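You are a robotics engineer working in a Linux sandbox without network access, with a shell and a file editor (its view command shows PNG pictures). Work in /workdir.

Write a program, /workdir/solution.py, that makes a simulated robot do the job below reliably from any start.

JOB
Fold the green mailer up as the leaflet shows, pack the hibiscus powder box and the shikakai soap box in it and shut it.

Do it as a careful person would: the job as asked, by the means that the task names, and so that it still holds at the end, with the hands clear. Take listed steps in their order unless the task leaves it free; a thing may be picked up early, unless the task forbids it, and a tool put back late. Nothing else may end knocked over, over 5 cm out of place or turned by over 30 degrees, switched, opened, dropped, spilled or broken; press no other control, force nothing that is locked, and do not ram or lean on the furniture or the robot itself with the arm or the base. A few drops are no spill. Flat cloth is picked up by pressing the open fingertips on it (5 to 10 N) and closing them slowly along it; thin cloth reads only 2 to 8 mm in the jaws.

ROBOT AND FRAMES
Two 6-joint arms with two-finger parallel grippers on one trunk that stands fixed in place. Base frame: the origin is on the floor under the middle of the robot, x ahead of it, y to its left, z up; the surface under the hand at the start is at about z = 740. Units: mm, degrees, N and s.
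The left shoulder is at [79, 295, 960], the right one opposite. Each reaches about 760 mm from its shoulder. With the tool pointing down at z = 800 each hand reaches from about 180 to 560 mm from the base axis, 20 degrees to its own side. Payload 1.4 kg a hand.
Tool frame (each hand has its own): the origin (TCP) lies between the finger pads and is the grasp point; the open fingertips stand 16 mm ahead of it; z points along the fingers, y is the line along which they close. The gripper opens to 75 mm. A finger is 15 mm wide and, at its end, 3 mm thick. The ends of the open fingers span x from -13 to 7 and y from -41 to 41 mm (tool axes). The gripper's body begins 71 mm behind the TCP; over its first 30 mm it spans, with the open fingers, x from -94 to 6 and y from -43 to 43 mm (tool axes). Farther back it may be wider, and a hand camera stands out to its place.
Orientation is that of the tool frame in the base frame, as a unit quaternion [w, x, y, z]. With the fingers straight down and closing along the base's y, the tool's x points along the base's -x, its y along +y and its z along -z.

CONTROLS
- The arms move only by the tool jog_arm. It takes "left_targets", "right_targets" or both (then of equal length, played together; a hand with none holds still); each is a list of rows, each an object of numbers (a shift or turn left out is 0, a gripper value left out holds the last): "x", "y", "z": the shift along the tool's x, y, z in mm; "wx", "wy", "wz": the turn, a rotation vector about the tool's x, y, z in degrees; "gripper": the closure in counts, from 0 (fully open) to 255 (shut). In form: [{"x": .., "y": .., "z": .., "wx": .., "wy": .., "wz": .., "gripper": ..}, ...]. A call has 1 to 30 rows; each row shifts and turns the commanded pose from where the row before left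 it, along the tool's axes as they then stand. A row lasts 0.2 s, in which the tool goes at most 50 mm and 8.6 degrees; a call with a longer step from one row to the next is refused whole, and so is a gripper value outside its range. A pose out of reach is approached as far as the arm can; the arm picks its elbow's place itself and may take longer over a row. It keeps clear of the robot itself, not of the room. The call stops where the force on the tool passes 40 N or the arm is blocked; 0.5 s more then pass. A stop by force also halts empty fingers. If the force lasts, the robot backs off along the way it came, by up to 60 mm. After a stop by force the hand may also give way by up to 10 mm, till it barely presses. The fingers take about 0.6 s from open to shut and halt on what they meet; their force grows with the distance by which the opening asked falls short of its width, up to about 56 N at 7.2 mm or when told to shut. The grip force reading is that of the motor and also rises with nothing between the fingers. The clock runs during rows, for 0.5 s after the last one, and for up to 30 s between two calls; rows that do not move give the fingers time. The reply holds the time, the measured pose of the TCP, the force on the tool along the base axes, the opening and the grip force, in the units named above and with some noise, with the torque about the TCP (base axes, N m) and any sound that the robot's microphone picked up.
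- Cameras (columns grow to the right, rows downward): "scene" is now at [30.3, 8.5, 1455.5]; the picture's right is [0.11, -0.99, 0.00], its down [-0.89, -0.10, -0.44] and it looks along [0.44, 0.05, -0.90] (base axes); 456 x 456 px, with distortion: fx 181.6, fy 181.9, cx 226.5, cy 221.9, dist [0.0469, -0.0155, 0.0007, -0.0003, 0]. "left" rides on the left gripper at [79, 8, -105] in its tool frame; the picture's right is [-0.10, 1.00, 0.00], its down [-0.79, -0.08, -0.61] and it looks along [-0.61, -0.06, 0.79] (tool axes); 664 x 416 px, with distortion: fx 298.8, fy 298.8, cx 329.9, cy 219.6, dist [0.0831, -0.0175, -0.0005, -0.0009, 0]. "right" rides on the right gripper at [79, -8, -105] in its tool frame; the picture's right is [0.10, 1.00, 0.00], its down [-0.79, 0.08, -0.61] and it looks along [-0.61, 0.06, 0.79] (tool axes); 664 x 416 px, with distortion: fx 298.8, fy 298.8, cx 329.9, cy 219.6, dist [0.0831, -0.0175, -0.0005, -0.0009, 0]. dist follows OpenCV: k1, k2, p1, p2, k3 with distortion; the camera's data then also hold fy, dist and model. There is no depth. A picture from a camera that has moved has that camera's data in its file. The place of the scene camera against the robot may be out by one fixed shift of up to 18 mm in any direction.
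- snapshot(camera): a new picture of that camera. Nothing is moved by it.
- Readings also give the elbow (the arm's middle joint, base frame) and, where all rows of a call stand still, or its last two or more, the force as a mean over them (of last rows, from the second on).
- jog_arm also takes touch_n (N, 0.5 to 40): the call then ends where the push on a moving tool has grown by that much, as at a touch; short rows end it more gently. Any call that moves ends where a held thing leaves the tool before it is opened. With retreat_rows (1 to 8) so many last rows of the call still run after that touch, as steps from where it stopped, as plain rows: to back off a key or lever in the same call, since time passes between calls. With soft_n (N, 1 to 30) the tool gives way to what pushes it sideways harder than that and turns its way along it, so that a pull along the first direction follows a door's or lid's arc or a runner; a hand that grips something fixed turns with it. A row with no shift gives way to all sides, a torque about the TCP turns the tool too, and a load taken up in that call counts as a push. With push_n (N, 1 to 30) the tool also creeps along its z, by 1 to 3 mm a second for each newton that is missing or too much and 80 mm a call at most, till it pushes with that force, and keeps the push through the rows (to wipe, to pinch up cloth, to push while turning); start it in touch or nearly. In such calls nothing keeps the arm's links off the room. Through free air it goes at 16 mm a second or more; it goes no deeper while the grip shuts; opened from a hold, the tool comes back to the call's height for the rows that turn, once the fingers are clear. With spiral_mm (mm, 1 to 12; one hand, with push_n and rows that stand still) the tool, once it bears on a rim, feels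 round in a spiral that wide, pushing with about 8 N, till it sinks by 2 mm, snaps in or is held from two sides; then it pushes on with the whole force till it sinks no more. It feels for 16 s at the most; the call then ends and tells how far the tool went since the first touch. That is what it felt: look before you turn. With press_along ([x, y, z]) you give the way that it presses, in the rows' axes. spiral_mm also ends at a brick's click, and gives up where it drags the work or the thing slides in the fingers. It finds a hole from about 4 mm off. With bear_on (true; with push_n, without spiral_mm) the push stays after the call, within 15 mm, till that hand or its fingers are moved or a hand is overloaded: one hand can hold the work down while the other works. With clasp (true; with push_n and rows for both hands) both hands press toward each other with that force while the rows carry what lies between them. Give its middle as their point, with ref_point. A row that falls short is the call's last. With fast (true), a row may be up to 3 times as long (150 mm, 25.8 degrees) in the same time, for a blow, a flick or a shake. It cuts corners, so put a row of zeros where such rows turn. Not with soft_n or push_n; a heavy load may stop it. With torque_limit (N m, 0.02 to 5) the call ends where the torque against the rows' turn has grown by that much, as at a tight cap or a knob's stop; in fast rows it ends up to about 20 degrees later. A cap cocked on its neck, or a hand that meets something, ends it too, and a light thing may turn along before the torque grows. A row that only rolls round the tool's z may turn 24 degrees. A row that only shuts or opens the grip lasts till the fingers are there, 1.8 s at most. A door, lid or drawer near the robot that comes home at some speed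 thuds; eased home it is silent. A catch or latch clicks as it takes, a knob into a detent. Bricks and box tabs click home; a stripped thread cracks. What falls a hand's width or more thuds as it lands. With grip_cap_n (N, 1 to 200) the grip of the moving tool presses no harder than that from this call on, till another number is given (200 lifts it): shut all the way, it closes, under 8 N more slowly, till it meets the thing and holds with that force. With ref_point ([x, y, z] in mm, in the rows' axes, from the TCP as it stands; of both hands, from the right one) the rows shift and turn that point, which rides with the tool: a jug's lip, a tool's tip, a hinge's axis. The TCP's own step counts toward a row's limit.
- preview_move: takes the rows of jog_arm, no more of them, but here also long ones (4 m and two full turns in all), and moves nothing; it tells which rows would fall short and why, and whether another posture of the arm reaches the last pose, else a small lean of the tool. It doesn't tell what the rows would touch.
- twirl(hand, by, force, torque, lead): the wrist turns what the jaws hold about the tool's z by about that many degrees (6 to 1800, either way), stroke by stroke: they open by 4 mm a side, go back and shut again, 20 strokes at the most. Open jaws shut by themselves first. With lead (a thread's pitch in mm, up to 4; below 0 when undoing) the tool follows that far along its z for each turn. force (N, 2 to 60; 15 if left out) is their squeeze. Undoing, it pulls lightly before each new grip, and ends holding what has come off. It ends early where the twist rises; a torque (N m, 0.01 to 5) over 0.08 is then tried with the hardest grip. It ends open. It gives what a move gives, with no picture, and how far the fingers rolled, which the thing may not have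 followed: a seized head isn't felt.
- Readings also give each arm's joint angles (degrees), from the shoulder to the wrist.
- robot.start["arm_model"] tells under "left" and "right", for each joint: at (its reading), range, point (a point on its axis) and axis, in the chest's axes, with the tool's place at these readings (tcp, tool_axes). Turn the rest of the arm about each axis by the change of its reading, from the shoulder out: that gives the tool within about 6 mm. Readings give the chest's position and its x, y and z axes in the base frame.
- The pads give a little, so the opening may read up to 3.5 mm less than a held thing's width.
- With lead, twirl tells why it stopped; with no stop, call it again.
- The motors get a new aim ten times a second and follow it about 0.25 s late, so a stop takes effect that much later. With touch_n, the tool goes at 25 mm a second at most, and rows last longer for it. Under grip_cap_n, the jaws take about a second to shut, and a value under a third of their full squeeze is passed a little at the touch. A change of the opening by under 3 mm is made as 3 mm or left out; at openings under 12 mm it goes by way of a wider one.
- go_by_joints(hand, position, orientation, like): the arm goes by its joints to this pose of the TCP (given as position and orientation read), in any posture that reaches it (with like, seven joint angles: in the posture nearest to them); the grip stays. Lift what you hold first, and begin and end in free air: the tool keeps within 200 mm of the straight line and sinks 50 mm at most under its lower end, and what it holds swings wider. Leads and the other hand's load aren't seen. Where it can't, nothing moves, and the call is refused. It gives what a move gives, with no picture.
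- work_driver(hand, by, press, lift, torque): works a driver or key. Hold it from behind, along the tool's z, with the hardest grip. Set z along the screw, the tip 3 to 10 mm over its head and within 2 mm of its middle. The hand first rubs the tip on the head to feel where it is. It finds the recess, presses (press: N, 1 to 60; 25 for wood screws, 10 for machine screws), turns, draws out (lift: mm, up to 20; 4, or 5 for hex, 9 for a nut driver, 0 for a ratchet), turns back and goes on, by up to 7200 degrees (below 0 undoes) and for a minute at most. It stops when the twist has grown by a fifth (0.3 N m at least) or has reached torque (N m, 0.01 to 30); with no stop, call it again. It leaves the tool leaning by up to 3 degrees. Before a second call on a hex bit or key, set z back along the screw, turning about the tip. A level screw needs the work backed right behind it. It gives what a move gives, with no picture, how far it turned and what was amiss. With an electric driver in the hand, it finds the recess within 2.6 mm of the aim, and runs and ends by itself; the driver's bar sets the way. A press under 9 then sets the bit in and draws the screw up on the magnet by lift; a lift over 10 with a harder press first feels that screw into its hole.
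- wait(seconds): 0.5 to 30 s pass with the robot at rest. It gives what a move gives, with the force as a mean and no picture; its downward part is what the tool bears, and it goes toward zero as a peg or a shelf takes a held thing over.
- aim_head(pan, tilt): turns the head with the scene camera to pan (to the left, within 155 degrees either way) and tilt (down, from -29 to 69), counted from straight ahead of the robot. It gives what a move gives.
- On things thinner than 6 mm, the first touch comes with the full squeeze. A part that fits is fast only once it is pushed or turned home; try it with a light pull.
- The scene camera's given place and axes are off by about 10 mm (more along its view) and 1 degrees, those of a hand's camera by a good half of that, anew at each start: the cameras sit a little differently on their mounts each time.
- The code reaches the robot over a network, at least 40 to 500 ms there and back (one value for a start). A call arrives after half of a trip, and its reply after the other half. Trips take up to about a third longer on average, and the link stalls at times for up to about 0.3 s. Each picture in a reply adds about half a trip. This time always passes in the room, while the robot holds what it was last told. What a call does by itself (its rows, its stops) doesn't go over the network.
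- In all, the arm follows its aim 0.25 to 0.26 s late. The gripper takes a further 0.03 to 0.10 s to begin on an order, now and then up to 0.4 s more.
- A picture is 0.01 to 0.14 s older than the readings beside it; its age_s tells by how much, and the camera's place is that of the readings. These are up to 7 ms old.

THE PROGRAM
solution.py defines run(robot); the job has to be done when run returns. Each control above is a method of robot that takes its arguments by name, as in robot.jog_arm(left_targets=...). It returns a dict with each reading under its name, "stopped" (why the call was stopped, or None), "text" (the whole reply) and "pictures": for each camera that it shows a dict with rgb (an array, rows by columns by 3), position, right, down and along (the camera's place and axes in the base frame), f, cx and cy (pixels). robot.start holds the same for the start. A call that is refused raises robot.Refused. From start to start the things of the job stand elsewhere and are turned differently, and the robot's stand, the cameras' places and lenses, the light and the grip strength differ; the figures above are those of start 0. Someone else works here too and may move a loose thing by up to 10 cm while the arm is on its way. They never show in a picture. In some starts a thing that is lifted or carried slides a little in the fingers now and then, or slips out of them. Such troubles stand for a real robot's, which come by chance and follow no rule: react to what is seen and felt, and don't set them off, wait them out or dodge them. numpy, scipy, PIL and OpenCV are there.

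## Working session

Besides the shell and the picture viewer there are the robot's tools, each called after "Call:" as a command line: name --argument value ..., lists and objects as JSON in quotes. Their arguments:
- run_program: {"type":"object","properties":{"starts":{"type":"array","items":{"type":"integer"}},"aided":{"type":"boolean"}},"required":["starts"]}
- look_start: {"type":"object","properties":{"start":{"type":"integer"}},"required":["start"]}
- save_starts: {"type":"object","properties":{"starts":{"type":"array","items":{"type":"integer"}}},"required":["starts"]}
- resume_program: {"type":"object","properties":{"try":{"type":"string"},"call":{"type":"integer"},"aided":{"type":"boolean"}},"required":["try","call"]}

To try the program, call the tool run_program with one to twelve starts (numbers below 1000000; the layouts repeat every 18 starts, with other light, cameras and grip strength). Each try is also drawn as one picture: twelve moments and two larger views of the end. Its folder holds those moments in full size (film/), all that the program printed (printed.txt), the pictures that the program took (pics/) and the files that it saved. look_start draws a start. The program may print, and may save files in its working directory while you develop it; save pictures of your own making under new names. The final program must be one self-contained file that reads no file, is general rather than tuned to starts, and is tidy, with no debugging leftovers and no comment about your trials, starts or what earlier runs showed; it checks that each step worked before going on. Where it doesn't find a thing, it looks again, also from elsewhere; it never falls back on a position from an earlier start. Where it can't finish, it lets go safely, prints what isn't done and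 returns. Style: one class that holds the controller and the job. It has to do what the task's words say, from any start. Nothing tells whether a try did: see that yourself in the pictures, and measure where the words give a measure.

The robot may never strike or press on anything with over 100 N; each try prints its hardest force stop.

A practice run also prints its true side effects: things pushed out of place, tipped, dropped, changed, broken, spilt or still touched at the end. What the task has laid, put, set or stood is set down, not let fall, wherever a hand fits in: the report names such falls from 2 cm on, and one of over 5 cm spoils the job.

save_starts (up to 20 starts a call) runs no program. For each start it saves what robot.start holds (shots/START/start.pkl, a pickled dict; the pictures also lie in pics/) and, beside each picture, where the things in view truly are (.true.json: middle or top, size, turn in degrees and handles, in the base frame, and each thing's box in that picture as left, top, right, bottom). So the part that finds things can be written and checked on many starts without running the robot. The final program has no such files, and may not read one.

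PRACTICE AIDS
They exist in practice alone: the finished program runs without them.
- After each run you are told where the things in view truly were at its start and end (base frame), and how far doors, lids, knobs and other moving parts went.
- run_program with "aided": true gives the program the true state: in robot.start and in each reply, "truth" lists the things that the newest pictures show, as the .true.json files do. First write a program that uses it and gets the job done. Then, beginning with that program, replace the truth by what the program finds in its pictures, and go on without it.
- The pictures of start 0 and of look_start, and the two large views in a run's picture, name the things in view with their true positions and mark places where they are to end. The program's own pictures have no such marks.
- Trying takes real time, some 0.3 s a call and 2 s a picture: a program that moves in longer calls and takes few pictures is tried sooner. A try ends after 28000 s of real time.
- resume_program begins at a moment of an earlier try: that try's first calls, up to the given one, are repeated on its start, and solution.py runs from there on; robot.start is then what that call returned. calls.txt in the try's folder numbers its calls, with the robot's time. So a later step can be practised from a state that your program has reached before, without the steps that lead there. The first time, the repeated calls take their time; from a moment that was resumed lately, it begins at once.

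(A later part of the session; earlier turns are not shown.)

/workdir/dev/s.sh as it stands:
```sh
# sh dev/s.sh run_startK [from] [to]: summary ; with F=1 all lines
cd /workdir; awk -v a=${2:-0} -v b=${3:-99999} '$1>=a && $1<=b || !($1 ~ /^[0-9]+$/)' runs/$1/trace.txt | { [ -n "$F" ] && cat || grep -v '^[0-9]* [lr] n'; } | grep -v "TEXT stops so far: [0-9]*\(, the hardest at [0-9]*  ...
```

```bash
cd /workdir && cat src/d_looking.py && cat dev/devwrap.py && cat dev/bx.py dev/off.py
```

```text
    # -------------------------------------------------------------------------------- looking

    def view(self, camera):
        picture = self.robot.snapshot(camera=camera)['pictures'][camera]
        arms = [self.balls(hand, self.joints(hand), self.reading[hand + '_opening']) for hand in SIDE]
        if camera == 'scene':
            given = nearest_rotation(np.transpose([picture[key] for key in ('right', 'down', 'along')]))
            axes, place = self.scene_camera or (given, np.array(picture['position'], float))
        else:
            axes, place = camera_pose(camera, self.errors[camera], self.joints(camera))
        view = make_view(picture, axes, place, arms, self.wood.get(camera, USUAL_WOOD))
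        self.wood[camera] = view.wood
        return view

    def viewpoints(self, hand, points, heights, opening, screens=None):
        """Free postures from which the hand's camera sees the points; screens are panels that may hide them.

        Gives the postures, the cameras' axes and places, and the share of the points in sight.
        """
        count, middle = 4000, points.mean(0)
        leans = self.random.uniform([-40, -45, 0], [40, 10, 0], (count, 3))
        tools = from_vector(leans) @ spin(Z, self.random.uniform(-120, 120, count)) @ DOWN
        tcps = self.random.uniform([-260, -260, heights[0]], [160, 260, heights[1]], (count, 3))
        q, margin = readings_for(hand, self.errors[hand], tcps + np.r_[middle[:2], TABLE], tools)
        q = q[margin > 10]
        axes, places = camera_pose(hand, self.errors[hand], q)
        local = (points - places[:, None]) @ axes
        right, down = np.moveaxis(local[..., :2] / np.maximum(local[..., 2:], 1), -1, 0)
        free = (down < -0.2) | (abs(right) > 0.1 + opening / 250 + 0.8 * (down + 0.2))
        free &= (abs(right) < 0.95) & (down > -0.64) & (down < 0.55) & (local[..., 2] > 130)
        if screens:
            free &= np.transpose([first_panel(point, places - point, screens) < 0 for point in points])
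        share = np.mean(free, 1)**(3 if screens else 1)
        best = np.argsort(-share)[:250]
        best = best[self.clearance(hand, q[best], opening) > 28]
        self.require(len(best) > 0, 'there is no place to look from')
        return q[best], axes[best], places[best], share[best]

    def close_view(self, hand, points, earlier=(), heights=(90, 300), screens=None):
        """A picture of the points from near by, from another side than the earlier views.

        The lid is not looked at edge on, as its cut edge has the colour of the table.
        """
        q, _, places, share = self.viewpoints(hand, points, heights, 0, screens)
        sight = places - points.mean(0)
        merit = share / np.sqrt(norm(sight)) * np.minimum(1, unit(sight)[:, 2] / 0.7)
        rotation, origin = placed_frames(self.pose, self.angles)['lid']
        merit *= np.minimum(1, 0.6 + 2 * abs(unit(places - rotation @ (190 * Y) - origin) @ rotation[:, 2]))
        for view in earlier:
            merit *= np.minimum(1, 0.3 + norm(unit(sight) - unit(view.place - points.mean(0))))
        merit *= 1 - 0.001 * abs(q - self.joints(hand)).max(1)
        self.travel(hand, q[np.argmax(merit)], 0)
        return self.view(hand)

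    def card_points(self):
        return placed(card_samples(self.angles), self.pose)

    def roughly(self, scene, reach=120, turn=40):
        """The mailer's fit as the scene camera shows it."""
        starts = self.pose, search_pose([scene], self.pose, self.angles, reach, turn)
        return max((fit_mailer([scene], [(0.1, 0.01)], start, self.angles, {}, (3, 2, 2)) for start in starts),
                   key=lambda fit: fit.share)

    def mailer_moved(self):
        scene = self.view('scene')
        stayed = fit_mailer([scene], [(0.1, 0.01)], self.pose, self.angles, {}, (2, 2))
        if stayed.share > 0.6:
            return False
        found = self.roughly(scene)
        return pose_gap(found.pose, self.pose) > 15 and found.share > stayed.share + 0.15

    @staticmethod
    def loose_folds(angles):
        """The folds that are not shut in by a standing side."""
        return [name for name in FOLDS if name[:-1] not in ('top', 'inner', 'back ear', 'front ear')
                or angles['outer' + name[-1]] < STANDING]

    def read_folds(self, views, pose):
        """Fits the mailer to the views, trying each fold that is being worked on through its whole range."""
        doubts = [(1, 0.2)] * len(views)

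        def fitted(pose, angles, reaches):
            spreads = {name: 4 for name in self.loose_folds(angles) if angles[name] != 0}
            return fit_mailer(views, doubts, pose, angles, spreads, reaches)

        fit = fitted(pose, self.angles, (9, 5, 3))
        angles = fit.angles
        for side in 'RL':
            if 'outer' + side in self.moving and angles['outer' + side] > 10:
                angles = scan_folds(fit.views, fit.pose, angles, ['outer' + side, 'top' + side, 'inner' + side], SIDE_SHAPES)
        for name in [name for name in self.loose_folds(angles) if name in self.moving]:
            least = -12 if 'ear' in name or 'wing' in name else 0
            angles = scan_folds(fit.views, fit.pose, angles, [name], np.arange(least, 125, 4.0)[:, None])
        return fitted(fit.pose, angles, (5, 3, 2))

    def look(self, *hands):
        """Measures the mailer's pose and folds with the cameras of free hands."""
        if self.script is not None:
            return
        hands, views = (hands or tuple(SIDE)) * 2, []
        for attempt in range(3):
            for hand in hands[:2]:
                views.append(self.close_view(hand, self.card_points(), views))
            starts = [self.pose, search_pose(views[-2:], self.pose, self.angles, 40, 16)]
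            if pose_gap(*starts) < 6:
                starts.pop()
            fit = max((self.read_folds(views[-3:], start) for start in starts), key=lambda fit: fit.share)
            if fit.share > 0.62 - 0.1 * attempt:
                self.pose, self.angles = fit.pose, fit.angles
                return
            if not self.holding:
                self.rest(*SIDE)
                self.pose = self.roughly(self.view('scene'), 160, 70).pose
        raise Setback('the mailer cannot be made out')

    def on_the_table(self, point):
        return self.room is None or on_map(self.room.support, point) > -30

    def in_mailer(self, point):
        return np.all(abs((point - on_table(self.pose)[1]) @ spin(Z, self.pose[2]))[:2] < [72, 38])

    def spot_boxes(self, scene):
        """Notes where the scene camera shows the boxes that were not yet packed."""
        for name in sorted(set(BOXES) - self.packed):
            found = find_box(scene, name, self.on_the_table)
            if found and len(self.clicked) == 2 and self.in_mailer(on_table(found[0])[1]):
                self.packed.add(name)
            elif found and found[1] < 5:
                self.boxes[name] = found[0]

    def glance(self):
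        """A quick look from above at the mailer and the boxes."""
        scene = self.view('scene')
        self.pose = self.roughly(scene).pose
        self.spot_boxes(scene)

    def locate_box(self, name):
        """Measures a box's pose with a hand's camera, searching for it if it is not where it was."""
        views, screens = [], placed_frames(self.pose, self.angles)
        for attempt, searching in enumerate((False, False, False, True, True, False, False)):
            if attempt or name not in self.boxes:
                self.rest(*SIDE)
                self.spot_boxes(self.view('scene'))
                self.require(name not in self.packed, f'the {name} already lies in the mailer')
            if searching or name not in self.boxes:
                hand, heights = list(SIDE)[attempt % 2], (200, 320)
                points = MAP_POINTS[::12, ::12][self.room.support[::12, ::12] > 0]
                points = points[norm(points - ARM_BASE[hand]) < 750]
            else:
                hand, heights = 'left' if self.boxes[name][1] > 0 else 'right', (70, 240)
                hand = OTHER[hand] if attempt in (2, 6) and abs(self.boxes[name][1]) < 250 else hand
                points = box_corners(name, self.boxes[name])
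                points += 0.3 * (points - points.mean(0)) * [1, 1, 0]
            views.append(self.close_view(hand, points, views, heights, screens))
            found = find_box(views[-1], name, self.on_the_table)
            if found and found[1] < (8 if searching or name not in self.boxes else 2.5):
                self.boxes[name] = found[0]
                if found[1] < 2.5:
                    return
        if name in self.boxes:
            self.slide_aside(6 * np.maximum(300 - norm((POSES - self.boxes[name])[..., :2]), 0))
        raise Setback(f'the {name} cannot be found')

    def survey(self):
        """Finds the blank, the boxes and the free room from above, with the arms drawn in."""
        for hand in SIDE:
            chain = forward(hand, np.linspace(self.joints(hand), REST, 16))
            self.play(hand, [(tcp, tool, FULL_OPENING) for tcp, tool in zip(chain.tcp, chain.tool)])
        for pan, tilt in ((0, 60), (-30, 55), (30, 55)):
            self.call('aim_head', pan=pan, tilt=tilt)
            scene = self.view('scene')
            self.pose = np.array([390.0, -100, 0])
            fit = self.roughly(scene, 220, 180)
            if fit.share > 0.3:
                self.pose = fit.pose
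                self.spot_boxes(scene)
                self.room = map_room(scene, [], self.pose, self.boxes.values())
                return scene
        raise Setback('the flat mailer is not in sight')

    def sight_blank(self, hand, count, taken):
        """Pictures of the flat blank and the fingertips from postures that differ much."""
        q, axes, places, share = self.viewpoints(hand, self.card_points(), (55, 130), FULL_OPENING)
        tips = CAMERA_AXES[hand].T @ (FINGER_END * [[1, 1, 1], [1, -1, 1]] - CAMERA_PLACE[hand]).T
        sight = np.swapaxes(axes @ tips, 1, 2)
        behind = places[:, None] + sight * (TABLE - places[:, None, 2:]) / np.minimum(sight[..., 2:], -1)
        card = depth_inside(panel_at((MAP_POINTS - on_table(self.pose)[1]) @ spin(Z, self.pose[2])) >= 0)
        on_card = np.mean(on_map(card, behind) > 35, 1)
        weights, chosen = np.array([2, 2, 1, 1, 1, 0.6]), []
        for i in range(count):
            apart = cdist(q * weights, np.array([REST, *taken, *chosen]) * weights).min(1)
            chosen.append(q[np.argmax(apart * np.minimum(share, 0.6)**2 * (1 + on_card * (i % 2) * 2))])
        sightings, fingertips = [], []
        for posture in sorted(chosen, key=lambda posture: posture[5]):
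            self.travel(hand, posture, FULL_OPENING)
            view = self.view(hand)
            pose = search_pose([view], self.pose, {}, 60, 12)
            fit = fit_mailer([view], [(12, 3)], pose, self.angles, {}, (20, 12, 6, 4, 3, 2))
            fingertips += [(hand, view, *tip) for tip in find_fingertips(view, hand)]
            if fit.share > 0.6 and len(fit.edges[0].panel) > 50:
                sightings.append((hand, self.joints(hand), view, fit.edges[0]))
        self.rest(hand)
        return sightings, fingertips

    def calibrate(self):
        """Learns how arms and cameras differ from their readings, with the flat blank as the pattern."""
        sightings, fingertips = [], []
        for _ in range(4):
            scene = self.view('scene')
            before = self.roughly(scene).pose
            for hand in SIDE:
                taken = [q for seen_by, q, _, _ in sightings if seen_by == hand]
                if len(taken) < 6 or sum(tip[0] == hand for tip in fingertips) < 3:
                    more, tips = self.sight_blank(hand, max(8 - len(taken), 4), taken)
                    sightings, fingertips = sightings + more, fingertips + tips
            scene = self.view('scene')
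            after = self.roughly(scene).pose
            if pose_gap(after, before) > 6:
                self.pose, sightings = after, []
                continue
            for _ in range(2):
                pose, errors, misfits = solve_arm_errors(self.errors, self.pose, sightings, fingertips)
                sightings = [sighting for sighting, misfit in zip(sightings, misfits) if misfit < 1.5]
                if len(sightings) == len(misfits):
                    break
            if all(sum(s[0] == hand for s in sightings) >= 6 and sum(t[0] == hand for t in fingertips) >= 3
                   for hand in SIDE):
                self.pose, self.errors = pose, errors
                self.align_scene(scene, after, sightings)
                return
        raise Setback('the cameras could not be calibrated')

    def align_scene(self, scene, apparent, sightings):
        """Corrects the scene camera so that it agrees with the hands, and maps the room again."""
        for doubt in ((0.1, 0.01), (10, 0.7)):
            fit = fit_mailer([scene], [doubt], apparent, self.angles, {}, (3, 2, 2))
            turn, apparent = spin(Z, self.pose[2] - fit.pose[2]), self.pose
            place = turn @ (fit.views[0].place - on_table(fit.pose)[1]) + on_table(self.pose)[1]
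            scene = scene._replace(axes=turn @ fit.views[0].axes, place=place)
        self.scene_camera = scene.axes, scene.place
        self.spot_boxes(scene)
        views = [view._replace(**dict(zip(('axes', 'place'), camera_pose(hand, self.errors[hand], q))))
                 for hand, q, view, _ in sightings]
        self.room = map_room(scene, views, self.pose, self.boxes.values())


# ======================= development wrapper (not part of the program) =======================
import pickle, time, os, traceback, re
np.set_printoptions(precision=1, suppress=True, linewidth=220)
TN={'front wall':'front','back wall':'back','lid':'lid','tuck flap':'tuck'}
for _a,_b in (('right','R'),('left','L')):
    TN.update({_a+' outer wall':'outer'+_b,_a+' wall top':'top'+_b,_a+' inner wall':'inner'+_b,_a+' back ear':'back ear'+_b,_a+' front ear':'front ear'+_b,_a+' lid wing':'wing'+_b})
def sh(n): return n.replace('back ear','be').replace('front ear','fe').replace('outer','o').replace('inner','i').replace('top','t').replace('wing','w')
def fm(v,d=0): return ','.join(f'%.{d}f'%a for a in v)
class Spy:
    def __init__(s,robot,job): s.r=robot; s.job=job; s.Refused=robot.Refused; s.start=robot.start
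    def __getattr__(s,name):
        def f(**kw):
            r=getattr(s.r,name)(**kw); j=s.job; j.calls+=1; j.take_truth(r)
            odd=[l for l in r['text'].splitlines() if not re.match(r'(time|left_|right_|chest|head pan|left joints|right joints|heard: click|stops so far)',l)]
            if odd and name!='snapshot': j.log('TEXT',' | '.join(odd)[:400])
            if name=='snapshot': j.last_pic=(kw['camera'],r['pictures'][kw['camera']])
            return r
        return f
class Dev(MailerJob):
    def __init__(s,robot):
        s.calls=0; s.tang={}; s.tpose=None; s.tbox={}; s.shown={}; s.t0=time.time(); s.npic=0
        MailerJob.__init__(s,Spy(robot,s))
    def log(s,*a): open('trace.txt','a').write(' '.join(map(str,(s.calls,*a)))+'\n')
    def take_truth(s,r):
        piv={}
        for t in r.get('truth') or []:
            n=TN.get(t['name'][13:])
            if n: s.tang[n]=t['now']; piv[n]=t['pivot']
            if t['name'].endswith(' box'): s.tbox[t['name']]=np.array([*t['centre'],t['yaw'],t.get('tilt',0)])
            if t['name']=='green mailer': s.tpose=np.array([*t['centre'][:2],t['yaw']]); s.tlift=(t['centre'][2]-741,t['tilt'])
    def off(s):
        if s.tpose is None or s.pose is None: return ''
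        d=s.tpose-s.pose; return 'mv'+fm([*(spin(Z,-s.pose[2])@[*d[:2],0])[:2]*[s.flip,1],wrap(d[2])*s.flip],1)+(' lift%.0f,%.0f'%s.tlift if max(s.tlift)>1 else '')
    def play(s,hand,rows,cap=None):
        try: MailerJob.play(s,hand,rows,cap)
        finally:
            if rows and s.pose is not None:
                ch={n:round(a) for n,a in s.tang.items() if abs(a-s.shown.get(n,0))>1.5}; s.shown.update({n:s.tang[n] for n in ch}); r=s.reading; o=f'{hand[0]} n{len(rows)}'
                if hand in s.goal and norm(s.reached(hand)-s.goal[hand].place)<40: o+=f" g{fm(s.goal[hand].place)} e{fm(s.reached(hand)-s.goal[hand].place)} F{fm(spin(Z,-s.pose[2])@r[hand+'_wrist_force']*[s.flip,1,1])} op{r[hand+'_opening']:.1f}/{r[hand+'_gripper_force']:.0f}"
                else: o+=' fly '+fm(r[hand+'_position'])+' e%.0f'%norm(s.measured(hand)[0]-s.aim[hand][0])
                s.log(o,s.off(),' '.join(f'{sh(n)}={a}' for n,a in s.mirrored(ch).items()),'CLICK'*('heard: click' in r['text']),r['stopped'] or '')
    def view(s,camera):
        v=MailerJob.view(s,camera); os.makedirs('v',exist_ok=True)
        pickle.dump(dict(cam=camera,pic=s.last_pic[1],read={k:a for k,a in s.reading.items() if k!='pictures'},x=s.errors,scene=s.scene_camera,pose=s.pose,angles=s.angles,tpose=s.tpose,tang=dict(s.tang),tbox=dict(s.tbox),locked=set(s.clicked)),open(f'v/{s.calls:04d}.pkl','wb')); return v
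    def read_folds(s,views,pose):
        f=MailerJob.read_folds(s,views,pose); s.share=max(f.share,s.share); return f
    def look(s,*hands):
        if s.script is not None: return
        t=time.time(); s.share=0; MailerJob.look(s,*hands)
        s.log('LOOK %.2f %.0fs'%(s.share,time.time()-t),fm(s.pose),s.off(),' '.join(f'{sh(n)}={a:.0f}'+(f'/{s.tang[n]:.0f}' if n in s.tang and abs(s.tang[n]-a)>2 else '') for n,a in s.angles.items() if abs(a)>2 or abs(s.tang.get(n,0))>2))
    def locate_box(s,name):
        MailerJob.locate_box(s,name); s.log('BOX',name[:4],fm(s.boxes[name]),'true',fm(s.tbox.get(name,[])))
    def save(s,name):
        d={k:v for k,v in s.__dict__.items() if k not in('robot','reading','last_pic')}; d['room']=tuple(s.room) if s.room else None; d['goal']={}
        pickle.dump(d,open(f'state_{s.calls}.pkl','wb')); s.log('SAVE',name,'t%.0f real%.0f'%(s.reading['time'],time.time()-s.t0))
    def load_state(s,run,call):
        s.__dict__.update(pickle.load(open(f'/workdir/runs/{run}/state_{call}.pkl','rb'))); s.moving=FOLDS; s.room=Room(*s.room); s.t0=time.time(); s.clicked=s.__dict__.pop('locked',s.clicked)
    def prepare(s,stage):
        t=time.time(); v=MailerJob.prepare(s,stage); sc=s.rehearse(v)[0]
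        s.log('PREP',stage.title[4:18],fm(s.pose),v.flip,v.worker,'leeway %.0f'%s.leeway(sc,s.pose[None])[0],'%.0fs'%(time.time()-t)); s.save('prepared'); return v
    def course(s,cost,toll):
        tc,path=MailerJob.course(s,cost,toll); s.log('COURSE',fm(path[0]),'->',fm(path[-1]),'cost %.0f togo %.0f'%(at_poses(cost,path[-1:])[0],at_poses(tc,path[:1])[0])); return tc,path
    def attempt(s,stage):
        if s.RESUME and s.FIRST:
            if s.FIRST not in stage.title: return
            s.FIRST=None
        if not stage.done(): s.save(stage.title)
        if s.STOP and s.STOP in stage.title: raise Setback('dev stop')
        MailerJob.attempt(s,stage)
    def call(s,control,**kw):
        try: MailerJob.call(s,control,**kw)
        except Setback as e: s.log('SETBACK',e); raise
    def require(s,c,trouble):
        if s.script is None and not c: s.log('SETBACK',trouble)
        MailerJob.require(s,c,trouble)
    def dwell(s,seconds):
        MailerJob.dwell(s,seconds)
        if s.script is None and s.RESUME and seconds>=20: s.robot.snapshot(camera='scene'); s.log('DWELL',*[f'{sh(n)}={a:.1f}' for n,a in s.mirrored(s.tang).items() if n in('back','lid','tuck','front')])
    def glance(s): MailerJob.glance(s); s.log('GLANCE',fm(s.pose),s.off())
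    def begin(s):
        if s.RESUME:
            s.load_state(*s.RESUME[:2])
            if len(s.RESUME)>2:
                s.calls=s.RESUME[2]; s.aim={h:s.measured(h) for h in SIDE}; s.take_truth(s.reading); s.pose=s.tpose.copy(); s.angles={**s.angles,**s.tang}; s.recover(); s.glance(); s.look()
            return s.stages(min((1,-1),key=s.swing_cost) if s.angles['back']<30 else 1)
        st=MailerJob.begin(s); s.log('CAL',fm(s.pose),s.off(),*[fm(e,1) for e in s.errors.values()]); return st
    RESUME=None; STOP=None; FIRST=None
def _logged(n):
    def f(s,*a,**k):
        if s.script is None: s.log('>',n,*[x if isinstance(x,str) else fm(x) for x in a if isinstance(x,str) or isinstance(x,np.ndarray) and x.shape==(3,) and n in('put','pick')])
        return getattr(MailerJob,n)(s,*a,**k)
    return f
for _n in 'pry take_edge hold_down hold_front push_ear nudge_back crease_side roll_side seat_side crease_flap squeeze_flap carry drag park put pick draw_box slide_aside lift_wing recover'.split(): setattr(Dev,_n,_logged(_n))
def main(robot,table={},stop=None):
    t=robot.start['time']; Dev.RESUME=None; Dev.STOP=stop
    if t>0: Dev.RESUME,Dev.FIRST,Dev.STOP=table[min(table,key=lambda k:abs(k-t))]
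    s=Dev(robot)
    try: s.do()
    except Exception: s.log(traceback.format_exc()); print('CRASH',traceback.format_exc()[-300:])
    s.log('END real%.0f'%(time.time()-s.t0))
exec(open('/workdir/dev/off.py').read())
def load_view(p,wood=None):
    d=pickle.load(open(p,'rb')); cam=d['cam']; pic=d['pic']; r=d['read']
    def meas(h):
        w,x,y,z=r[h+'_orientation']; return np.array(r[h+'_position'],float),Rotation.from_quat([x,y,z,w]).as_matrix()
    qs={h:inverse(h,*meas(h))[0] for h in SIDE}
    arms=[]
    for h in SIDE:
        tcp,tool=true_pose(h,d['x'][h],qs[h]); arms.append(arm_balls(forward(h,qs[h])._replace(tcp=tcp,tool=tool),r[h+'_opening']))
    if cam=='scene':
        given=nearest_rotation(np.transpose([pic[k] for k in('right','down','along')])); axes,place=d['scene'] or (given,np.array(pic['position'],float))
    else: axes,place=camera_pose(cam,d['x'][cam],qs[cam])
    return d,make_view(pic,axes,place,arms,USUAL_WOOD if wood is None else wood)
def undist(d):
    p=d['pic']; m=np.array([[p['f'],0,p['cx']],[0,p['fy'],p['cy']],[0,0,1]]); return cv2.undistort(p['rgb'],m,np.array(p['dist'],float))
"""offline job object from a saved state"""
import glob,pickle,time,sys
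exec(''.join(open(f).read() for f in sorted(glob.glob('/workdir/src/[a-f]_*.py'))))
np.set_printoptions(precision=1,suppress=True,linewidth=220)
class Fake:
    class Refused(Exception): pass
    def __init__(s):
        s.start={'text':'','stopped':None}
        for h in SIDE:
            c=forward(h,REST); s.start.update({h+'_position':c.tcp,h+'_orientation':np.roll(Rotation.from_matrix(c.tool).as_quat(),1),h+'_opening':0,h+'_gripper_force':0})
def job(path):
    j=MailerJob(Fake()); d=pickle.load(open(path,'rb')); j.__dict__.update({k:d[k] for k in('errors','pose','angles','boxes','packed','scene_camera')}); j.room=Room(*d['room']); return j
def explain(j,script,pose,rigid=ARM_BALLS,thr=8):
    poses=np.array([pose],float); yaw,centre=on_table(poses); resting={h:j.balls(h,REST[None],0) for h in SIDE}; arms=dict(resting); worst={}
    for i,m in enumerate(script):
        if m.tcp is None: arms[m.hand]=resting[m.hand]; continue
        q,margin,cmd=j.postures(m,poses); chain=forward(m.hand,q)._replace(tcp=centre+yaw@m.tcp,tool=yaw@m.tool); balls=arms[m.hand]=arm_balls(chain,m.opening)
        own=(balls[:,:rigid]-centre[:,None])@yaw; card=panel_cuboids(panel_frames(m.angles))
        apart=norm(balls[:,:BULKY_BALLS,None]-arms[OTHER[m.hand]][:,None,:BULKY_BALLS])-RADII[:BULKY_BALLS]-RADII[:BULKY_BALLS,None]
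        jn=np.minimum(q-LIMITS[:,0],LIMITS[:,1]-q)[0].argmin()+1
        v={f'joint{jn}':margin[0],'cmd':joint_margin(cmd)[0]+5,'room':j.room_gap(balls,RADII)[0],'trunk':(cuboid_gap(balls,TRUNK)-RADII).min(),'card':(cuboid_gap(own,card)-RADII[:rigid]).min(),'table':(own[...,2]-RADII[:rigid]).min(),'arms':min(apart[:,:ARM_BALLS].min(),apart[...,:ARM_BALLS].min()),'cardlee':j.card_leeway(m.angles,poses)[0]}
        if m.place[2]<6: v['support']=on_map(j.room.support,centre+yaw@m.place)[0]
        for k,a in v.items():
            if a<worst.get(k,(thr*(1 if k[0]=='j' or k in('cmd','cardlee') else 3),))[0]: worst[k]=(round(a),i,m.hand[0],m.place.round().astype(int).tolist())
    return worst
```

```bash
cd /workdir && for s in 80 66 69 70 95 97 29 20; do echo "== $s"; n=$(grep -n "SAVE the lid is not shut" runs/091_start$s/trace.txt | head -1 | cut -d: -f2 | cut -d' ' -f1); sh dev/s.sh 091_start$s $n | grep -E "LOOK|PREP|SETB|END|carry|drag|squeeze|crease" | sed -e 's/ f=[0-9\/]*//; s/ o[RL]=[0-9\/]*//g; s/ [ti][RL]=[0-9\/]*//g; s/ [bf]e[RL]=[0-9\/]*//g; s/\[[RL]\]//g' ; done
```

```text
== 80
841 LOOK 0.85 4s 366,-81,-97 mv2.6,-6.4,-0.4 b=89 wR=95/92  wL=94
842 > carry
857 LOOK 0.86 4s 440,17,-113 mv-0.5,-8.1,1.2 b=90 wR=92 wL=95
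857 PREP lid is not shu 440,17,-113 1 right leeway 13 19s
869 LOOK 0.80 6s 438,19,-113 mv-0.0,-3.5,0.8 b=89 wR=92  wL=95
869 > crease_flap tuck
883 LOOK 0.77 8s 440,18,-113 mv-0.0,-5.3,1.0 b=89 tuck=43 wR=92 wL=94
883 > squeeze_flap tuck
891 SETBACK the tuck flap did not fold
901 LOOK 0.77 3s 440,17,-113 mv-0.3,-5.8,0.1 b=93 lid=0/4 tuck=52/46 wR=92  wL=93
902 > carry
918 LOOK 0.68 4s 476,42,-113 mv-0.3,-6.3,0.8 b=93/91 lid=0/3 tuck=47 wR=93 wL=95
918 PREP lid is not shu 476,42,-113 1 right leeway 10 18s
931 LOOK 0.78 6s 476,42,-112 mv-1.0,-6.5,0.5 b=93 lid=0/3 tuck=44 wR=91  wL=96
931 > squeeze_flap tuck
970 LOOK 0.80 5s 473,43,-113 mv-0.1,-6.7,0.6 b=92 lid=90 tuck=86/88 wR=91 wL=96
974 END real1676
== 66
822 LOOK 0.87 4s 365,-78,-97 mv5.0,3.1,-0.2 b=89 wR=93 wL=94
823 > carry
838 LOOK 0.76 4s 442,-22,-112 mv-6.9,0.5,0.2 b=89  wR=93 wL=94
838 PREP lid is not shu 442,-22,-112 1 right leeway 12 23s
853 LOOK 0.83 7s 442,-21,-112 mv-4.8,3.5,0.2 b=89  wR=93 wL=93
853 > crease_flap tuck
867 LOOK 0.84 11s 442,-20,-112 mv-4.9,2.9,0.2 b=89 tuck=42  wR=93 wL=92
867 > squeeze_flap tuck
906 LOOK 0.73 6s 437,-19,-111 mv-3.7,3.7,-0.1 b=92 lid=85/91 tuck=91/88  wR=93 wL=92
907 PREP lid is not shu 437,-19,-111 1 right leeway 14 1s
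921 LOOK 0.72 4s 439,-22,-111 mv-5.5,2.3,0.1 b=92 lid=89/84 tuck=87/95 wR=93 wL=92
924 END real1698
== 69
855 LOOK 0.83 5s 367,-81,-97 mv-4.2,-3.0,-0.2 b=89 wR=94 wL=93
856 > carry
872 LOOK 0.81 5s 440,-3,-112 mv5.7,-1.8,-0.6 b=89 wR=94 wL=93
872 PREP lid is not shu 440,-3,-112 1 right leeway 14 23s
886 LOOK 0.81 8s 439,-3,-112 mv6.2,0.3,-0.7 b=89 wR=92  wL=93
886 > crease_flap tuck
900 LOOK 0.69 7s 438,-2,-112 mv6.3,1.4,-0.8 b=89 tuck=41/43 wR=93 wL=94
900 > squeeze_flap tuck
938 LOOK 0.70 6s 439,-3,-108 mv5.1,-0.6,-0.0 b=92 lid=89/91 tuck=89 wR=93 wL=94
941 END real1653
== 70
833 LOOK 0.85 4s 360,-77,-97 mv3.9,8.0,-0.4 b=89 wR=94 wL=93
834 > carry
849 LOOK 0.80 5s 443,-3,-113 mv-5.2,4.1,0.9 b=89 wR=92 wL=93
849 PREP lid is not shu 443,-3,-113 1 right leeway 14 21s
862 LOOK 0.79 7s 442,-3,-113 mv-5.5,7.1,0.9 b=89 wR=92  wL=95/93
862 > crease_flap tuck
876 LOOK 0.79 9s 443,-3,-113 mv-4.7,6.5,0.7 b=88 tuck=43 wR=92 wL=92
876 > squeeze_flap tuck
912 LOOK 0.80 4s 446,-3,-106 mv-5.2,6.0,0.7 b=92 lid=90 tuck=86/88 wR=92  wL=92
916 END real1732
== 95
1010 LOOK 0.81 6s 361,-201,-97 mv2.2,4.9,-0.2 b=89 wR=95 wL=94
1011 > carry
1024 LOOK 0.84 3s 415,-87,-76 mv-0.8,3.4,-0.1 b=89 wR=94  wL=95
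1024 PREP lid is not shu 415,-87,-76 -1 left leeway 14 20s
1038 LOOK 0.87 7s 418,-84,-75 mv-0.5,2.7,-0.1 b=89 wR=93 wL=94
1038 > crease_flap tuck
1051 LOOK 0.77 7s 417,-84,-76 mv-0.9,3.8,-0.6 b=89 tuck=42 wR=93 wL=96/94
1051 > squeeze_flap tuck
1090 LOOK 0.78 6s 409,-83,-76 mv-2.9,5.5,-0.5 b=92 lid=83/91 tuck=90 wR=93  wL=96/94
1091 PREP lid is not shu 409,-83,-76 1 right leeway 14 1s
1107 LOOK 0.85 3s 414,-88,-77 mv2.0,3.4,-0.4 b=91 lid=90 tuck=86/89 wR=93  wL=96/94
1111 END real1789
== 97
841 LOOK 0.81 5s 362,-79,-98 mv-2.8,-11.3,0.0 b=89 wR=94 wL=93
842 > carry
857 LOOK 0.84 4s 434,-45,-68 mv-2.7,-10.9,0.1 b=89  wR=93 wL=93
857 PREP lid is not shu 434,-45,-68 -1 left leeway 14 20s
870 LOOK 0.85 6s 435,-47,-68 mv4.3,-10.9,-0.2 b=89 wR=93 wL=93
870 > crease_flap tuck
884 LOOK 0.82 6s 434,-49,-69 mv5.8,-9.7,-0.7 b=88 tuck=45 wR=94  wL=93
884 > squeeze_flap tuck
922 LOOK 0.77 6s 429,-49,-71 mv3.3,-9.7,-0.1 b=92 lid=83/91 tuck=88 wR=94 wL=93
923 PREP lid is not shu 429,-49,-71 1 right leeway 14 1s
940 LOOK 0.80 5s 433,-52,-71 mv-2.9,-10.4,-0.3 b=92 lid=89 tuck=89 wR=94 wL=93
944 END real1610
== 29
824 LOOK 0.89 4s 402,-108,255 mv0.5,2.8,-0.2 b=89 wR=94 wL=95
825 > carry
838 LOOK 0.85 4s 436,-18,292 mv3.7,-0.8,0.0 b=89 wR=93  wL=94
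838 PREP lid is not shu 436,-18,292 -1 left leeway 13 18s
851 LOOK 0.75 11s 439,-23,291 mv0.8,2.7,-0.8 b=89 wR=96/93  wL=93
851 > crease_flap tuck
865 LOOK 0.76 6s 440,-22,291 mv0.6,1.4,-0.5 b=89 tuck=44 wR=92 wL=94
865 > squeeze_flap tuck
902 LOOK 0.65 4s 440,-20,290 mv-1.6,1.8,0.1 b=92 lid=83/91 tuck=89 wR=92 wL=94
903 PREP lid is not shu 440,-20,290 1 right leeway 14 1s
921 LOOK 0.79 4s 442,-23,290 mv1.9,3.1,-0.2 b=93 lid=84/91 tuck=88 wR=92  wL=94
922 > carry
925 SETBACK the hand is held up by something
932 LOOK 0.78 4s 441,-22,290 mv3.1,3.8,-0.1 b=93 lid=86/91 tuck=88 wR=92 wL=94
936 END real1627
== 20
732 LOOK 0.84 4s 450,-47,-97 mv0.5,-4.8,0.6 b=89 wR=92  wL=95
733 > carry
746 LOOK 0.75 3s 439,-18,-113 mv3.1,-3.1,0.2 b=89 wR=91 wL=96
746 PREP lid is not shu 439,-18,-113 1 right leeway 14 17s
758 LOOK 0.78 6s 439,-20,-113 mv2.5,-3.3,0.3 b=89 wR=92  wL=94
758 > crease_flap tuck
770 LOOK 0.81 9s 439,-20,-113 mv3.1,-3.5,0.2 b=89 tuck=42  wR=92 wL=95
770 > squeeze_flap tuck
806 LOOK 0.74 5s 438,-21,-111 mv0.3,-5.2,-0.2 b=92 lid=83/91 tuck=90/88 wR=92  wL=95
807 PREP lid is not shu 438,-21,-111 1 right leeway 14 1s
822 LOOK 0.79 3s 438,-18,-111 mv3.4,-3.7,0.2 b=92 lid=84/91 tuck=88  wR=92  wL=95
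823 > carry
836 LOOK 0.79 4s 483,-66,-128 mv2.5,-4.3,0.3 b=91 lid=83 tuck=89/96 wR=92  wL=95
836 PREP lid is not shu 483,-66,-128 -1 left leeway 14 17s
853 LOOK 0.77 4s 485,-65,-129 mv-3.0,-5.2,-0.6 b=93 lid=86/91 tuck=86/89 wR=92  wL=95
854 PREP lid is not shu 485,-65,-129 -1 left leeway 14 1s
872 LOOK 0.79 5s 486,-63,-128 mv-2.6,-2.6,-0.2 b=91 lid=88/91 tuck=84/89  wR=93 wL=95
875 END real1579
```

```bash
cd /workdir && sed -n 1,175p src/a_geometry.py
```

```text
"""Fold the green mailer as its leaflet shows, pack the two boxes in it and shut it.

Units are mm, degrees, N and s. The mailer's frame has its origin on the table under the middle
of the base panel, y toward the lid and z up. A pose of the mailer is (x, y, yaw) in the base frame.
"""
import re
from collections import namedtuple
from functools import partial
from itertools import islice, product

import cv2
import numpy as np
from scipy.ndimage import distance_transform_edt, grey_erosion, map_coordinates, uniform_filter
from scipy.optimize import least_squares
from scipy.sparse.csgraph import dijkstra
from scipy.spatial.distance import cdist
from scipy.spatial.transform import Rotation

X, Y, Z = np.eye(3)
TABLE = 740.0


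# ---------------------------------------------------------------------------------- geometry

def unit(v):
    v = np.asarray(v, float)
    return v / (np.linalg.norm(v, axis=-1, keepdims=True) + 1e-12)


def norm(v):
    return np.sqrt(np.sum(np.square(v), -1))


def cos_sin(degrees):
    return np.cos(np.radians(degrees)), np.sin(np.radians(degrees))


def wrap(degrees):
    return (degrees + 180) % 360 - 180


def spin(axis, degrees):
    """Rotation about an axis; an array of angles gives an array of matrices."""
    x, y, z = axis
    k = np.array([[0, -z, y], [z, 0, -x], [-y, x, 0]]) / np.sqrt(x * x + y * y + z * z)
    c, s = cos_sin(np.asarray(degrees, float)[..., None, None])
    return np.eye(3) + s * k + (1 - c) * (k @ k)


def turned(rotation, v):
    """Rotations applied to vectors, both with any leading dimensions."""
    return (rotation @ np.asarray(v, float)[..., None])[..., 0]


def from_vector(degrees):
    return Rotation.from_rotvec(np.radians(degrees)).as_matrix()


def to_vector(rotation):
    return np.degrees(Rotation.from_matrix(rotation).as_rotvec())


def nearest_rotation(matrix):
    u, _, v = np.linalg.svd(matrix)
    return u @ v


def pointing(z, x):
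    """Tool orientation with the fingers along z and the tool's x as near to x as can be."""
    z = unit(z)
    x = unit(x - z * (x @ z))
    return np.array([x, np.cross(z, x), z]).T


def on_table(pose):
    """Rotation and origin of a frame that lies on the table at (x, y, yaw)."""
    pose = np.asarray(pose, float)
    return spin(Z, pose[..., 2]), pose * [1, 1, 0] + TABLE * Z


def placed(points, poses):
    """Points of the mailer's frame in the base frame, for one pose or for each of several."""
    yaw, centre = on_table(poses)
    return points @ np.swapaxes(yaw, -1, -2) + centre[..., None, :]


def cuboid_gap(points, cuboids):
    """Distance of each point from the nearest of some cuboids (rotation, centre, half sizes)."""
    gap = np.full(points.shape[:-1], 1e3)
    for rotation, centre, half in cuboids:
        gap = np.minimum(gap, norm(np.maximum(abs((points - centre) @ rotation) - half, 0)))
    return gap


# ------------------------------------------------------------------------------------- arms

SIDE = {'left': 1, 'right': -1}
OTHER = {'left': 'right', 'right': 'left'}
ARM_BASE = {hand: np.array([60, 300.0 * side, 960]) for hand, side in SIDE.items()}
LIMITS = np.array([[-148, 173], [-88, 118], [2, 175], [-88, 88], [2, 178], [-118, 118]], float)
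STIFFNESS = np.array([80, 80, 80, 10, 10, 10.0])          # of the joints, N m per radian
UPPER_ARM, FOREARM, WRIST_DROP = 264.0, np.array([245, 0, 60.0]), 74.0
FLANGE_TO_TCP = np.array([-44, 0, -166.3])
DOWN = np.diag([-1.0, 1, -1])
TIP = np.array([0, 0, 16.0])                              # between the fingertips, tool frame
FULL_OPENING = 75.0
TRUNK_OUTLINE = np.array([166, 425.0])                    # half sizes of the plate that bears the arms
PEDESTAL = 92.0                                           # radius of the column under that plate
TRUNK = [(np.eye(3), np.array(centre, float), np.array(half, float)) for centre, half in (
    ((0, 0, 828), (*TRUNK_OUTLINE, 29)), ((77, 300, 920), (56, 56, 85)), ((77, -300, 920), (56, 56, 85)),
    ((5, 0, 1170), (40, 40, 320)))]                       # plate, shoulders and the head's mast

# The arm as balls (x, y, z, radius): on the forearm, on the wrist, on the gripper, on a finger.
FOREARM_BALLS = np.array([(0, 0, 0, 52)] + [(x, 0, 58, 40) for x in (0, 48, 96, 144, 192)], float)
WRIST_BALLS = np.array([(0, -14, 74, 42), (0, 14, 74, 42), (48, 0, 5, 35), (72, 0, 5, 35)], float)
BODY_BALLS = np.array([(x, y, -83, 22) for x in (-76, -44, -12) for y in (-24, 24)]
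                      + [(-44, 0, z, 34) for z in (-112, -140, -168)]
                      + [(83, -10, -113, 22), (83, 10, -113, 22), (15, 0, -118, 14),
                         (42, 0, -118, 14), (-84, 0, -101, 21)], float)
FINGER_BALLS = np.array([(0, 2, 11, 5), (0, 3, 1, 6), (-11, 3, 1, 6), (-2, 4, -12, 8),
                         (-20, 4, -12, 8), (-4, 6, -27, 10), (-32, 6, -27, 10), (-7, 9, -44, 13),
                         (-28, 9, -44, 13), (-48, 9, -44, 13), (-9, 13, -58, 14),
                         (-38, 13, -58, 14), (-68, 13, -58, 14)], float)
RADII = np.concatenate([FOREARM_BALLS, WRIST_BALLS, BODY_BALLS, FINGER_BALLS, FINGER_BALLS])[:, 3]
ARM_BALLS = len(FOREARM_BALLS) + len(WRIST_BALLS)
BULKY_BALLS = ARM_BALLS + len(BODY_BALLS)

Chain = namedtuple('Chain', 'tcp tool pivots axes forearm wrist')


def forward(hand, q):
    """The arm at joint angles q (any leading dimensions)."""
    side, q = SIDE[hand], np.asarray(q, float)
    yawed = spin(Z, -side * q[..., 0])
    upper = yawed @ spin(Y, q[..., 1])
    forearm = upper @ spin(Y, q[..., 2] - 90)
    wrist = forearm @ spin(Y, q[..., 3] - 90)
    rolled = wrist @ spin(X, side * (q[..., 4] - 90))
    flange = rolled @ spin(Z, side * q[..., 5])
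    shoulder = ARM_BASE[hand] + 20 * yawed[..., 0]
    elbow = shoulder + UPPER_ARM * upper[..., 2]
    knuckle = elbow + forearm @ FOREARM
    centre = knuckle - WRIST_DROP * wrist[..., 2]
    pivots = np.stack([ARM_BASE[hand] + 0 * elbow, shoulder, elbow, knuckle, centre, centre], -2)
    axes = np.stack([-side * yawed[..., 2]] + [yawed[..., 1]] * 3
                    + [side * wrist[..., 0], side * rolled[..., 2]], -2)
    return Chain(centre + flange @ FLANGE_TO_TCP, flange @ DOWN, pivots, axes, forearm, wrist)


def inverse(hand, tcp, tool):
    """Joint angles for tool poses, and how far they stay from the joints' and the reach's limits."""
    side, flange = SIDE[hand], tool @ DOWN
    centre = tcp - flange @ FLANGE_TO_TCP - ARM_BASE[hand]
    yaw = np.arctan2(centre[..., 1], centre[..., 0])
    m = spin(Z, -np.degrees(yaw)) @ flange
    pitch = np.arctan2(m[..., 0, 2], m[..., 2, 2])
    out = norm(centre[..., :2]) - 20 + WRIST_DROP * np.sin(pitch)
    up = centre[..., 2] + WRIST_DROP * np.cos(pitch)
    span, fore = np.hypot(out, up), norm(FOREARM)
    bend = np.arccos(np.clip((span**2 - UPPER_ARM**2 - fore**2) / (2 * UPPER_ARM * fore), -1, 1))
    lift = np.arctan2(out, up) - np.arctan2(fore * np.sin(bend), UPPER_ARM + fore * np.cos(bend))
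    elbow = bend + np.arctan2(FOREARM[2], FOREARM[0])
    q = np.degrees(np.stack([-side * yaw, lift, elbow, pitch + np.pi - lift - elbow,
                             np.pi / 2 - side * np.arcsin(np.clip(m[..., 1, 2], -1, 1)),
                             side * np.arctan2(m[..., 1, 0], m[..., 1, 1])], -1))
    return q, np.minimum(joint_margin(q), (UPPER_ARM + fore - span) / 2)


def joint_margin(q):
    return np.minimum(q - LIMITS[:, 0], LIMITS[:, 1] - q).min(-1)


def arm_balls(chain, opening):
    """Centres of the balls that stand for the arm; their radii are RADII."""
    finger = FINGER_BALLS[:, :3] + Y * opening / 2
```

```bash
cd /workdir && sed -n 175,380p src/a_geometry.py; ls runs/091_start97/v | tail -12
```

```text
    finger = FINGER_BALLS[:, :3] + Y * opening / 2
    parts = ((FOREARM_BALLS, chain.forearm, chain.pivots[..., 2, :]),
             (WRIST_BALLS, chain.wrist, chain.pivots[..., 4, :]),
             (np.r_[BODY_BALLS[:, :3], finger, finger * [1, -1, 1]], chain.tool, chain.tcp))
    return np.concatenate([balls[:, :3] @ np.swapaxes(rotation, -1, -2) + origin[..., None, :]
                           for balls, rotation, origin in parts], -2)


def arm_gap(balls, others):
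    """The gap between one arm, short of its gripper, and the bulk of the other."""
    apart = norm(balls[..., :ARM_BALLS, None, :] - others[..., None, :BULKY_BALLS, :])
    return (apart - RADII[:BULKY_BALLS] - RADII[:ARM_BALLS, None]).min((-2, -1))


def joint_torques(chain, point, force, torque=np.zeros(3)):
    """Torques (N m) at the joints from a force at a point and a torque in N mm."""
    moments = np.cross(point[..., None, :] - chain.pivots, force[..., None, :]) + torque[..., None, :]
    return (chain.axes * moments).sum(-1) / 1000


def gravity_torques(hand, q):
    """Torques of the links' weights on the three joints that sag under them."""
    chain = forward(hand, q)
    p = np.moveaxis(chain.pivots, -2, 0)
    loads = (((p[1] + p[2]) / 2, 1.2, 1), ((p[2] + p[3]) / 2, 1.0, 2), ((p[3] + p[4]) / 2, 0.4, 3),
             (p[4], 0.4, 4), (chain.tcp + chain.tool @ [-36, 0, -90], 0.7, 5))
    return sum(joint_torques(chain, point, -9.81 * mass * Z) * (np.arange(6) <= joint)
               for point, mass, joint in loads)[..., 1:4]


# What is unknown of an arm: joint offsets (0:6), sag (6:9), shift (9:12) and tilt (12:14) of its
# base, shift (14:17) and turn (17:20) of its camera.
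ERROR_MEAN = np.r_[np.zeros(6), 0.03, 0.03, 0.25, np.zeros(11)]
ERROR_SPREAD = np.r_[0.5, 0.6, 0.6, 2.5, 2, 2.5, 0.06, 0.08, 0.3, 9, 6, 5, 0.3, 0.5, [4] * 3, [0.3] * 3]
CAMERA_PLACE = {hand: np.array([79.2, 7.85 * side, -104.7]) for hand, side in SIDE.items()}
CAMERA_AXES = {hand: nearest_rotation([[-0.0976 * side, -0.7865, -0.6099],
                                       [0.9952, -0.0771 * side, -0.0598 * side],
                                       [0, -0.6128, 0.7902]]) for hand, side in SIDE.items()}


def sag_of(errors, gravity):
    sag = np.zeros(gravity.shape[:-1] + (6,))
    sag[..., 1:4] = errors[6:9] * gravity
    return sag


def true_pose(hand, errors, q, gravity=None):
    """Where the tool really is when the joints read q."""
    gravity = gravity_torques(hand, q) if gravity is None else gravity
    chain = forward(hand, q + errors[:6] + sag_of(errors, gravity))
    tilt = spin(X, errors[12]) @ spin(Y, errors[13])
    return ARM_BASE[hand] + errors[9:12] + (chain.tcp - ARM_BASE[hand]) @ tilt.T, tilt @ chain.tool


def readings_for(hand, errors, tcp, tool):
    """What the joints must read for the tool to be really at a pose, and their margin."""
    tilt = spin(X, errors[12]) @ spin(Y, errors[13])
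    q, margin = inverse(hand, ARM_BASE[hand] + (tcp - ARM_BASE[hand] - errors[9:12]) @ tilt,
                        tilt.T @ tool)
    reach = np.where(margin < joint_margin(q), margin, np.inf)
    q = q - errors[:6]
    q = q - sag_of(errors, gravity_torques(hand, q))
    return q, np.minimum(reach, joint_margin(q))


def camera_mount(hand, errors):
    return from_vector(errors[17:20]) @ CAMERA_AXES[hand], CAMERA_PLACE[hand] + errors[14:17]


def camera_pose(hand, errors, q, gravity=None):
    tcp, tool = true_pose(hand, errors, q, gravity)
    axes, place = camera_mount(hand, errors)
    return tool @ axes, tcp + tool @ place


# ----------------------------------------------------------------------------------- mailer

CARD = 2.7
Panel = namedtuple('Panel', 'parent hinge axis outline')


def mailer_panels():
    """The panels of the flat blank, parents first. A positive angle folds a panel up and in."""
    def mirrored(outline):
        return [(-x, y) for x, y in outline[::-1]]

    def whole(half):
        return half + mirrored(half)

    ear = [(89.9, 60), (138.5, 60.5), (142.3, 64), (142.3, 102), (117, 115.8), (89.9, 117.8)]
    panels = {
        'base': (None, (0, 0), (1, 0), whole([(93.3, -56.5), (93.3, 56.5)])),
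        'front': ('base', (0, -56.5), (-1, 0), whole(
            [(4, -109.6), (8, -112.5), (10.5, -119.5), (89.9, -119.5), (89.9, -56.5)])),
        'back': ('base', (0, 56.5), (1, 0), whole([(89.9, 56.5), (89.9, 119.6)])),
        'lid': ('back', (0, 119.6), (1, 0), whole([(82, 119.6), (82, 229.3)])),
        'tuck': ('lid', (0, 229.3), (1, 0), whole(
            [(77.5, 229.3), (77.5, 265), (76, 273), (71.5, 279.2), (65.3, 283.5), (58, 285.3)]))}
    for side, sign in (('R', 1), ('L', -1)):
        for name, parent, x, outline in (
                ('outer', 'base', 93.3, [(93.3, -58), (156.2, -58), (156.2, 58), (93.3, 58)]),
                ('top', 'outer' + side, 156.2,
                 [(156.2, -53.5), (163.1, -53.5), (163.1, 53.5), (156.2, 53.5)]),
                ('inner', 'top' + side, 163.1,
                 [(163.1, -53.5), (225.3, -50.6), (225.3, 50.6), (163.1, 53.5)]),
                ('back ear', 'back', 89.9, ear),
                ('front ear', 'front', 89.9, [(x, -y) for x, y in ear[::-1]]),
                ('wing', 'lid', 82, [(82, 122), (90, 124), (101, 128.5), (112.5, 137), (125, 151),
                                     (136, 168), (136, 204), (82, 222.7)])):
            panels[name + side] = (parent, (sign * x, 0), (0, -sign),
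                                   outline if sign > 0 else mirrored(outline))
    return {name: Panel(parent, np.array([*hinge, 0.0]), np.array([*axis, 0.0]), np.array(outline))
            for name, (parent, hinge, axis, outline) in panels.items()}


PANELS = mailer_panels()
FOLDS = list(PANELS)[1:]


def panel_frames(angles):
    """Rotation and origin that take each panel from the flat blank into the mailer's frame."""
    frames = {'base': (np.eye(3), Z * CARD / 2)}
    for name in FOLDS:
        panel, angle = PANELS[name], angles.get(name, 0)
        rotation, origin = frames[panel.parent]
        if angle:
            fold = spin(panel.axis, angle)
            rotation, origin = rotation @ fold, rotation @ (panel.hinge - fold @ panel.hinge) + origin
        frames[name] = rotation, origin
    return frames


def placed_frames(pose, angles):
    """The same into the base frame."""
    yaw, centre = on_table(pose)
    return {name: (yaw @ rotation, yaw @ origin + centre)
            for name, (rotation, origin) in panel_frames(angles).items()}


def panel_cuboids(frames):
    cuboids = []
    for name, (rotation, origin) in frames.items():
        low, high = PANELS[name].outline.min(0), PANELS[name].outline.max(0)
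        cuboids.append((rotation, rotation[:, :2] @ (low + high) / 2 + origin,
                        np.r_[(high - low) / 2, CARD / 2]))
    return cuboids


def panel_corners(angles):
    """The corners of all panels in the mailer's frame."""
    return np.concatenate([PANELS[name].outline @ rotation[:, :2].T + origin
                           for name, (rotation, origin) in panel_frames(angles).items()])


def on_card(name, angles, x, y, off=0):
    """Where a point of the flat blank is when folded, off its middle plane toward the inside."""
    rotation, origin = panel_frames(angles)[name]
    return rotation @ [x, y, off] + origin


def stacked(frames, numbers):
    """The frames of the panels with these numbers, as two arrays."""
    rotations, origins = zip(*frames.values())
    return np.array(rotations)[numbers], np.array(origins)[numbers]


def face_points(angles):
    """Points spread evenly over the card, in the mailer's frame."""
    grid = np.mgrid[-221:222:17, -114:283:17, 0:1].reshape(3, -1).T
    grid = grid[panel_at(grid) >= 0]
    rotations, origins = stacked(panel_frames(angles), panel_at(grid))
    return turned(rotations, grid) + origins


def card_samples(angles):
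    return np.r_[face_points(angles)[::6], panel_corners(angles)[::2]]


def blank_labels():
    """A map of the flat blank, two cells a millimetre, with the number of the panel in each."""
    labels = np.full((1200, 1200), -1, np.int32)
    for number, panel in enumerate(PANELS.values()):
        cv2.fillPoly(labels, [np.int32(np.round((panel.outline + 300) * 16))], number, shift=3)
    return labels


def panel_at(points):
    cells = np.clip(np.round((points[..., :2] + 300) * 2), 0, 1199).astype(int)
    return LABELS[cells[..., 1], cells[..., 0]]


def edge_samples(spacing=5.0):
    """Points along all panels' edges: panel number, place, outward normal, whether it is cut."""
    samples = []
    for number, panel in enumerate(PANELS.values()):
        for a, b in zip(panel.outline, np.roll(panel.outline, -1, 0)):
            count, along = int(norm(b - a) / spacing), unit(b - a)
            samples += [(number, *(a + (b - a) * (i + 0.5) / count), 0, along[1], -along[0], 0)
                        for i in range(count)]
    samples = np.array(samples)
    number, place, normal = samples[:, 0].astype(int), samples[:, 1:4], samples[:, 4:]
    return number, place, normal, panel_at(place + normal) < 0


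LABELS = blank_labels()
EDGE_PANEL, EDGE_PLACE, EDGE_NORMAL, EDGE_CUT = edge_samples()
0857.pkl
0860.pkl
0868.pkl
0870.pkl
0882.pkl
0884.pkl
0920.pkl
0922.pkl
0923.pkl
0926.pkl
0938.pkl
0940.pkl
```

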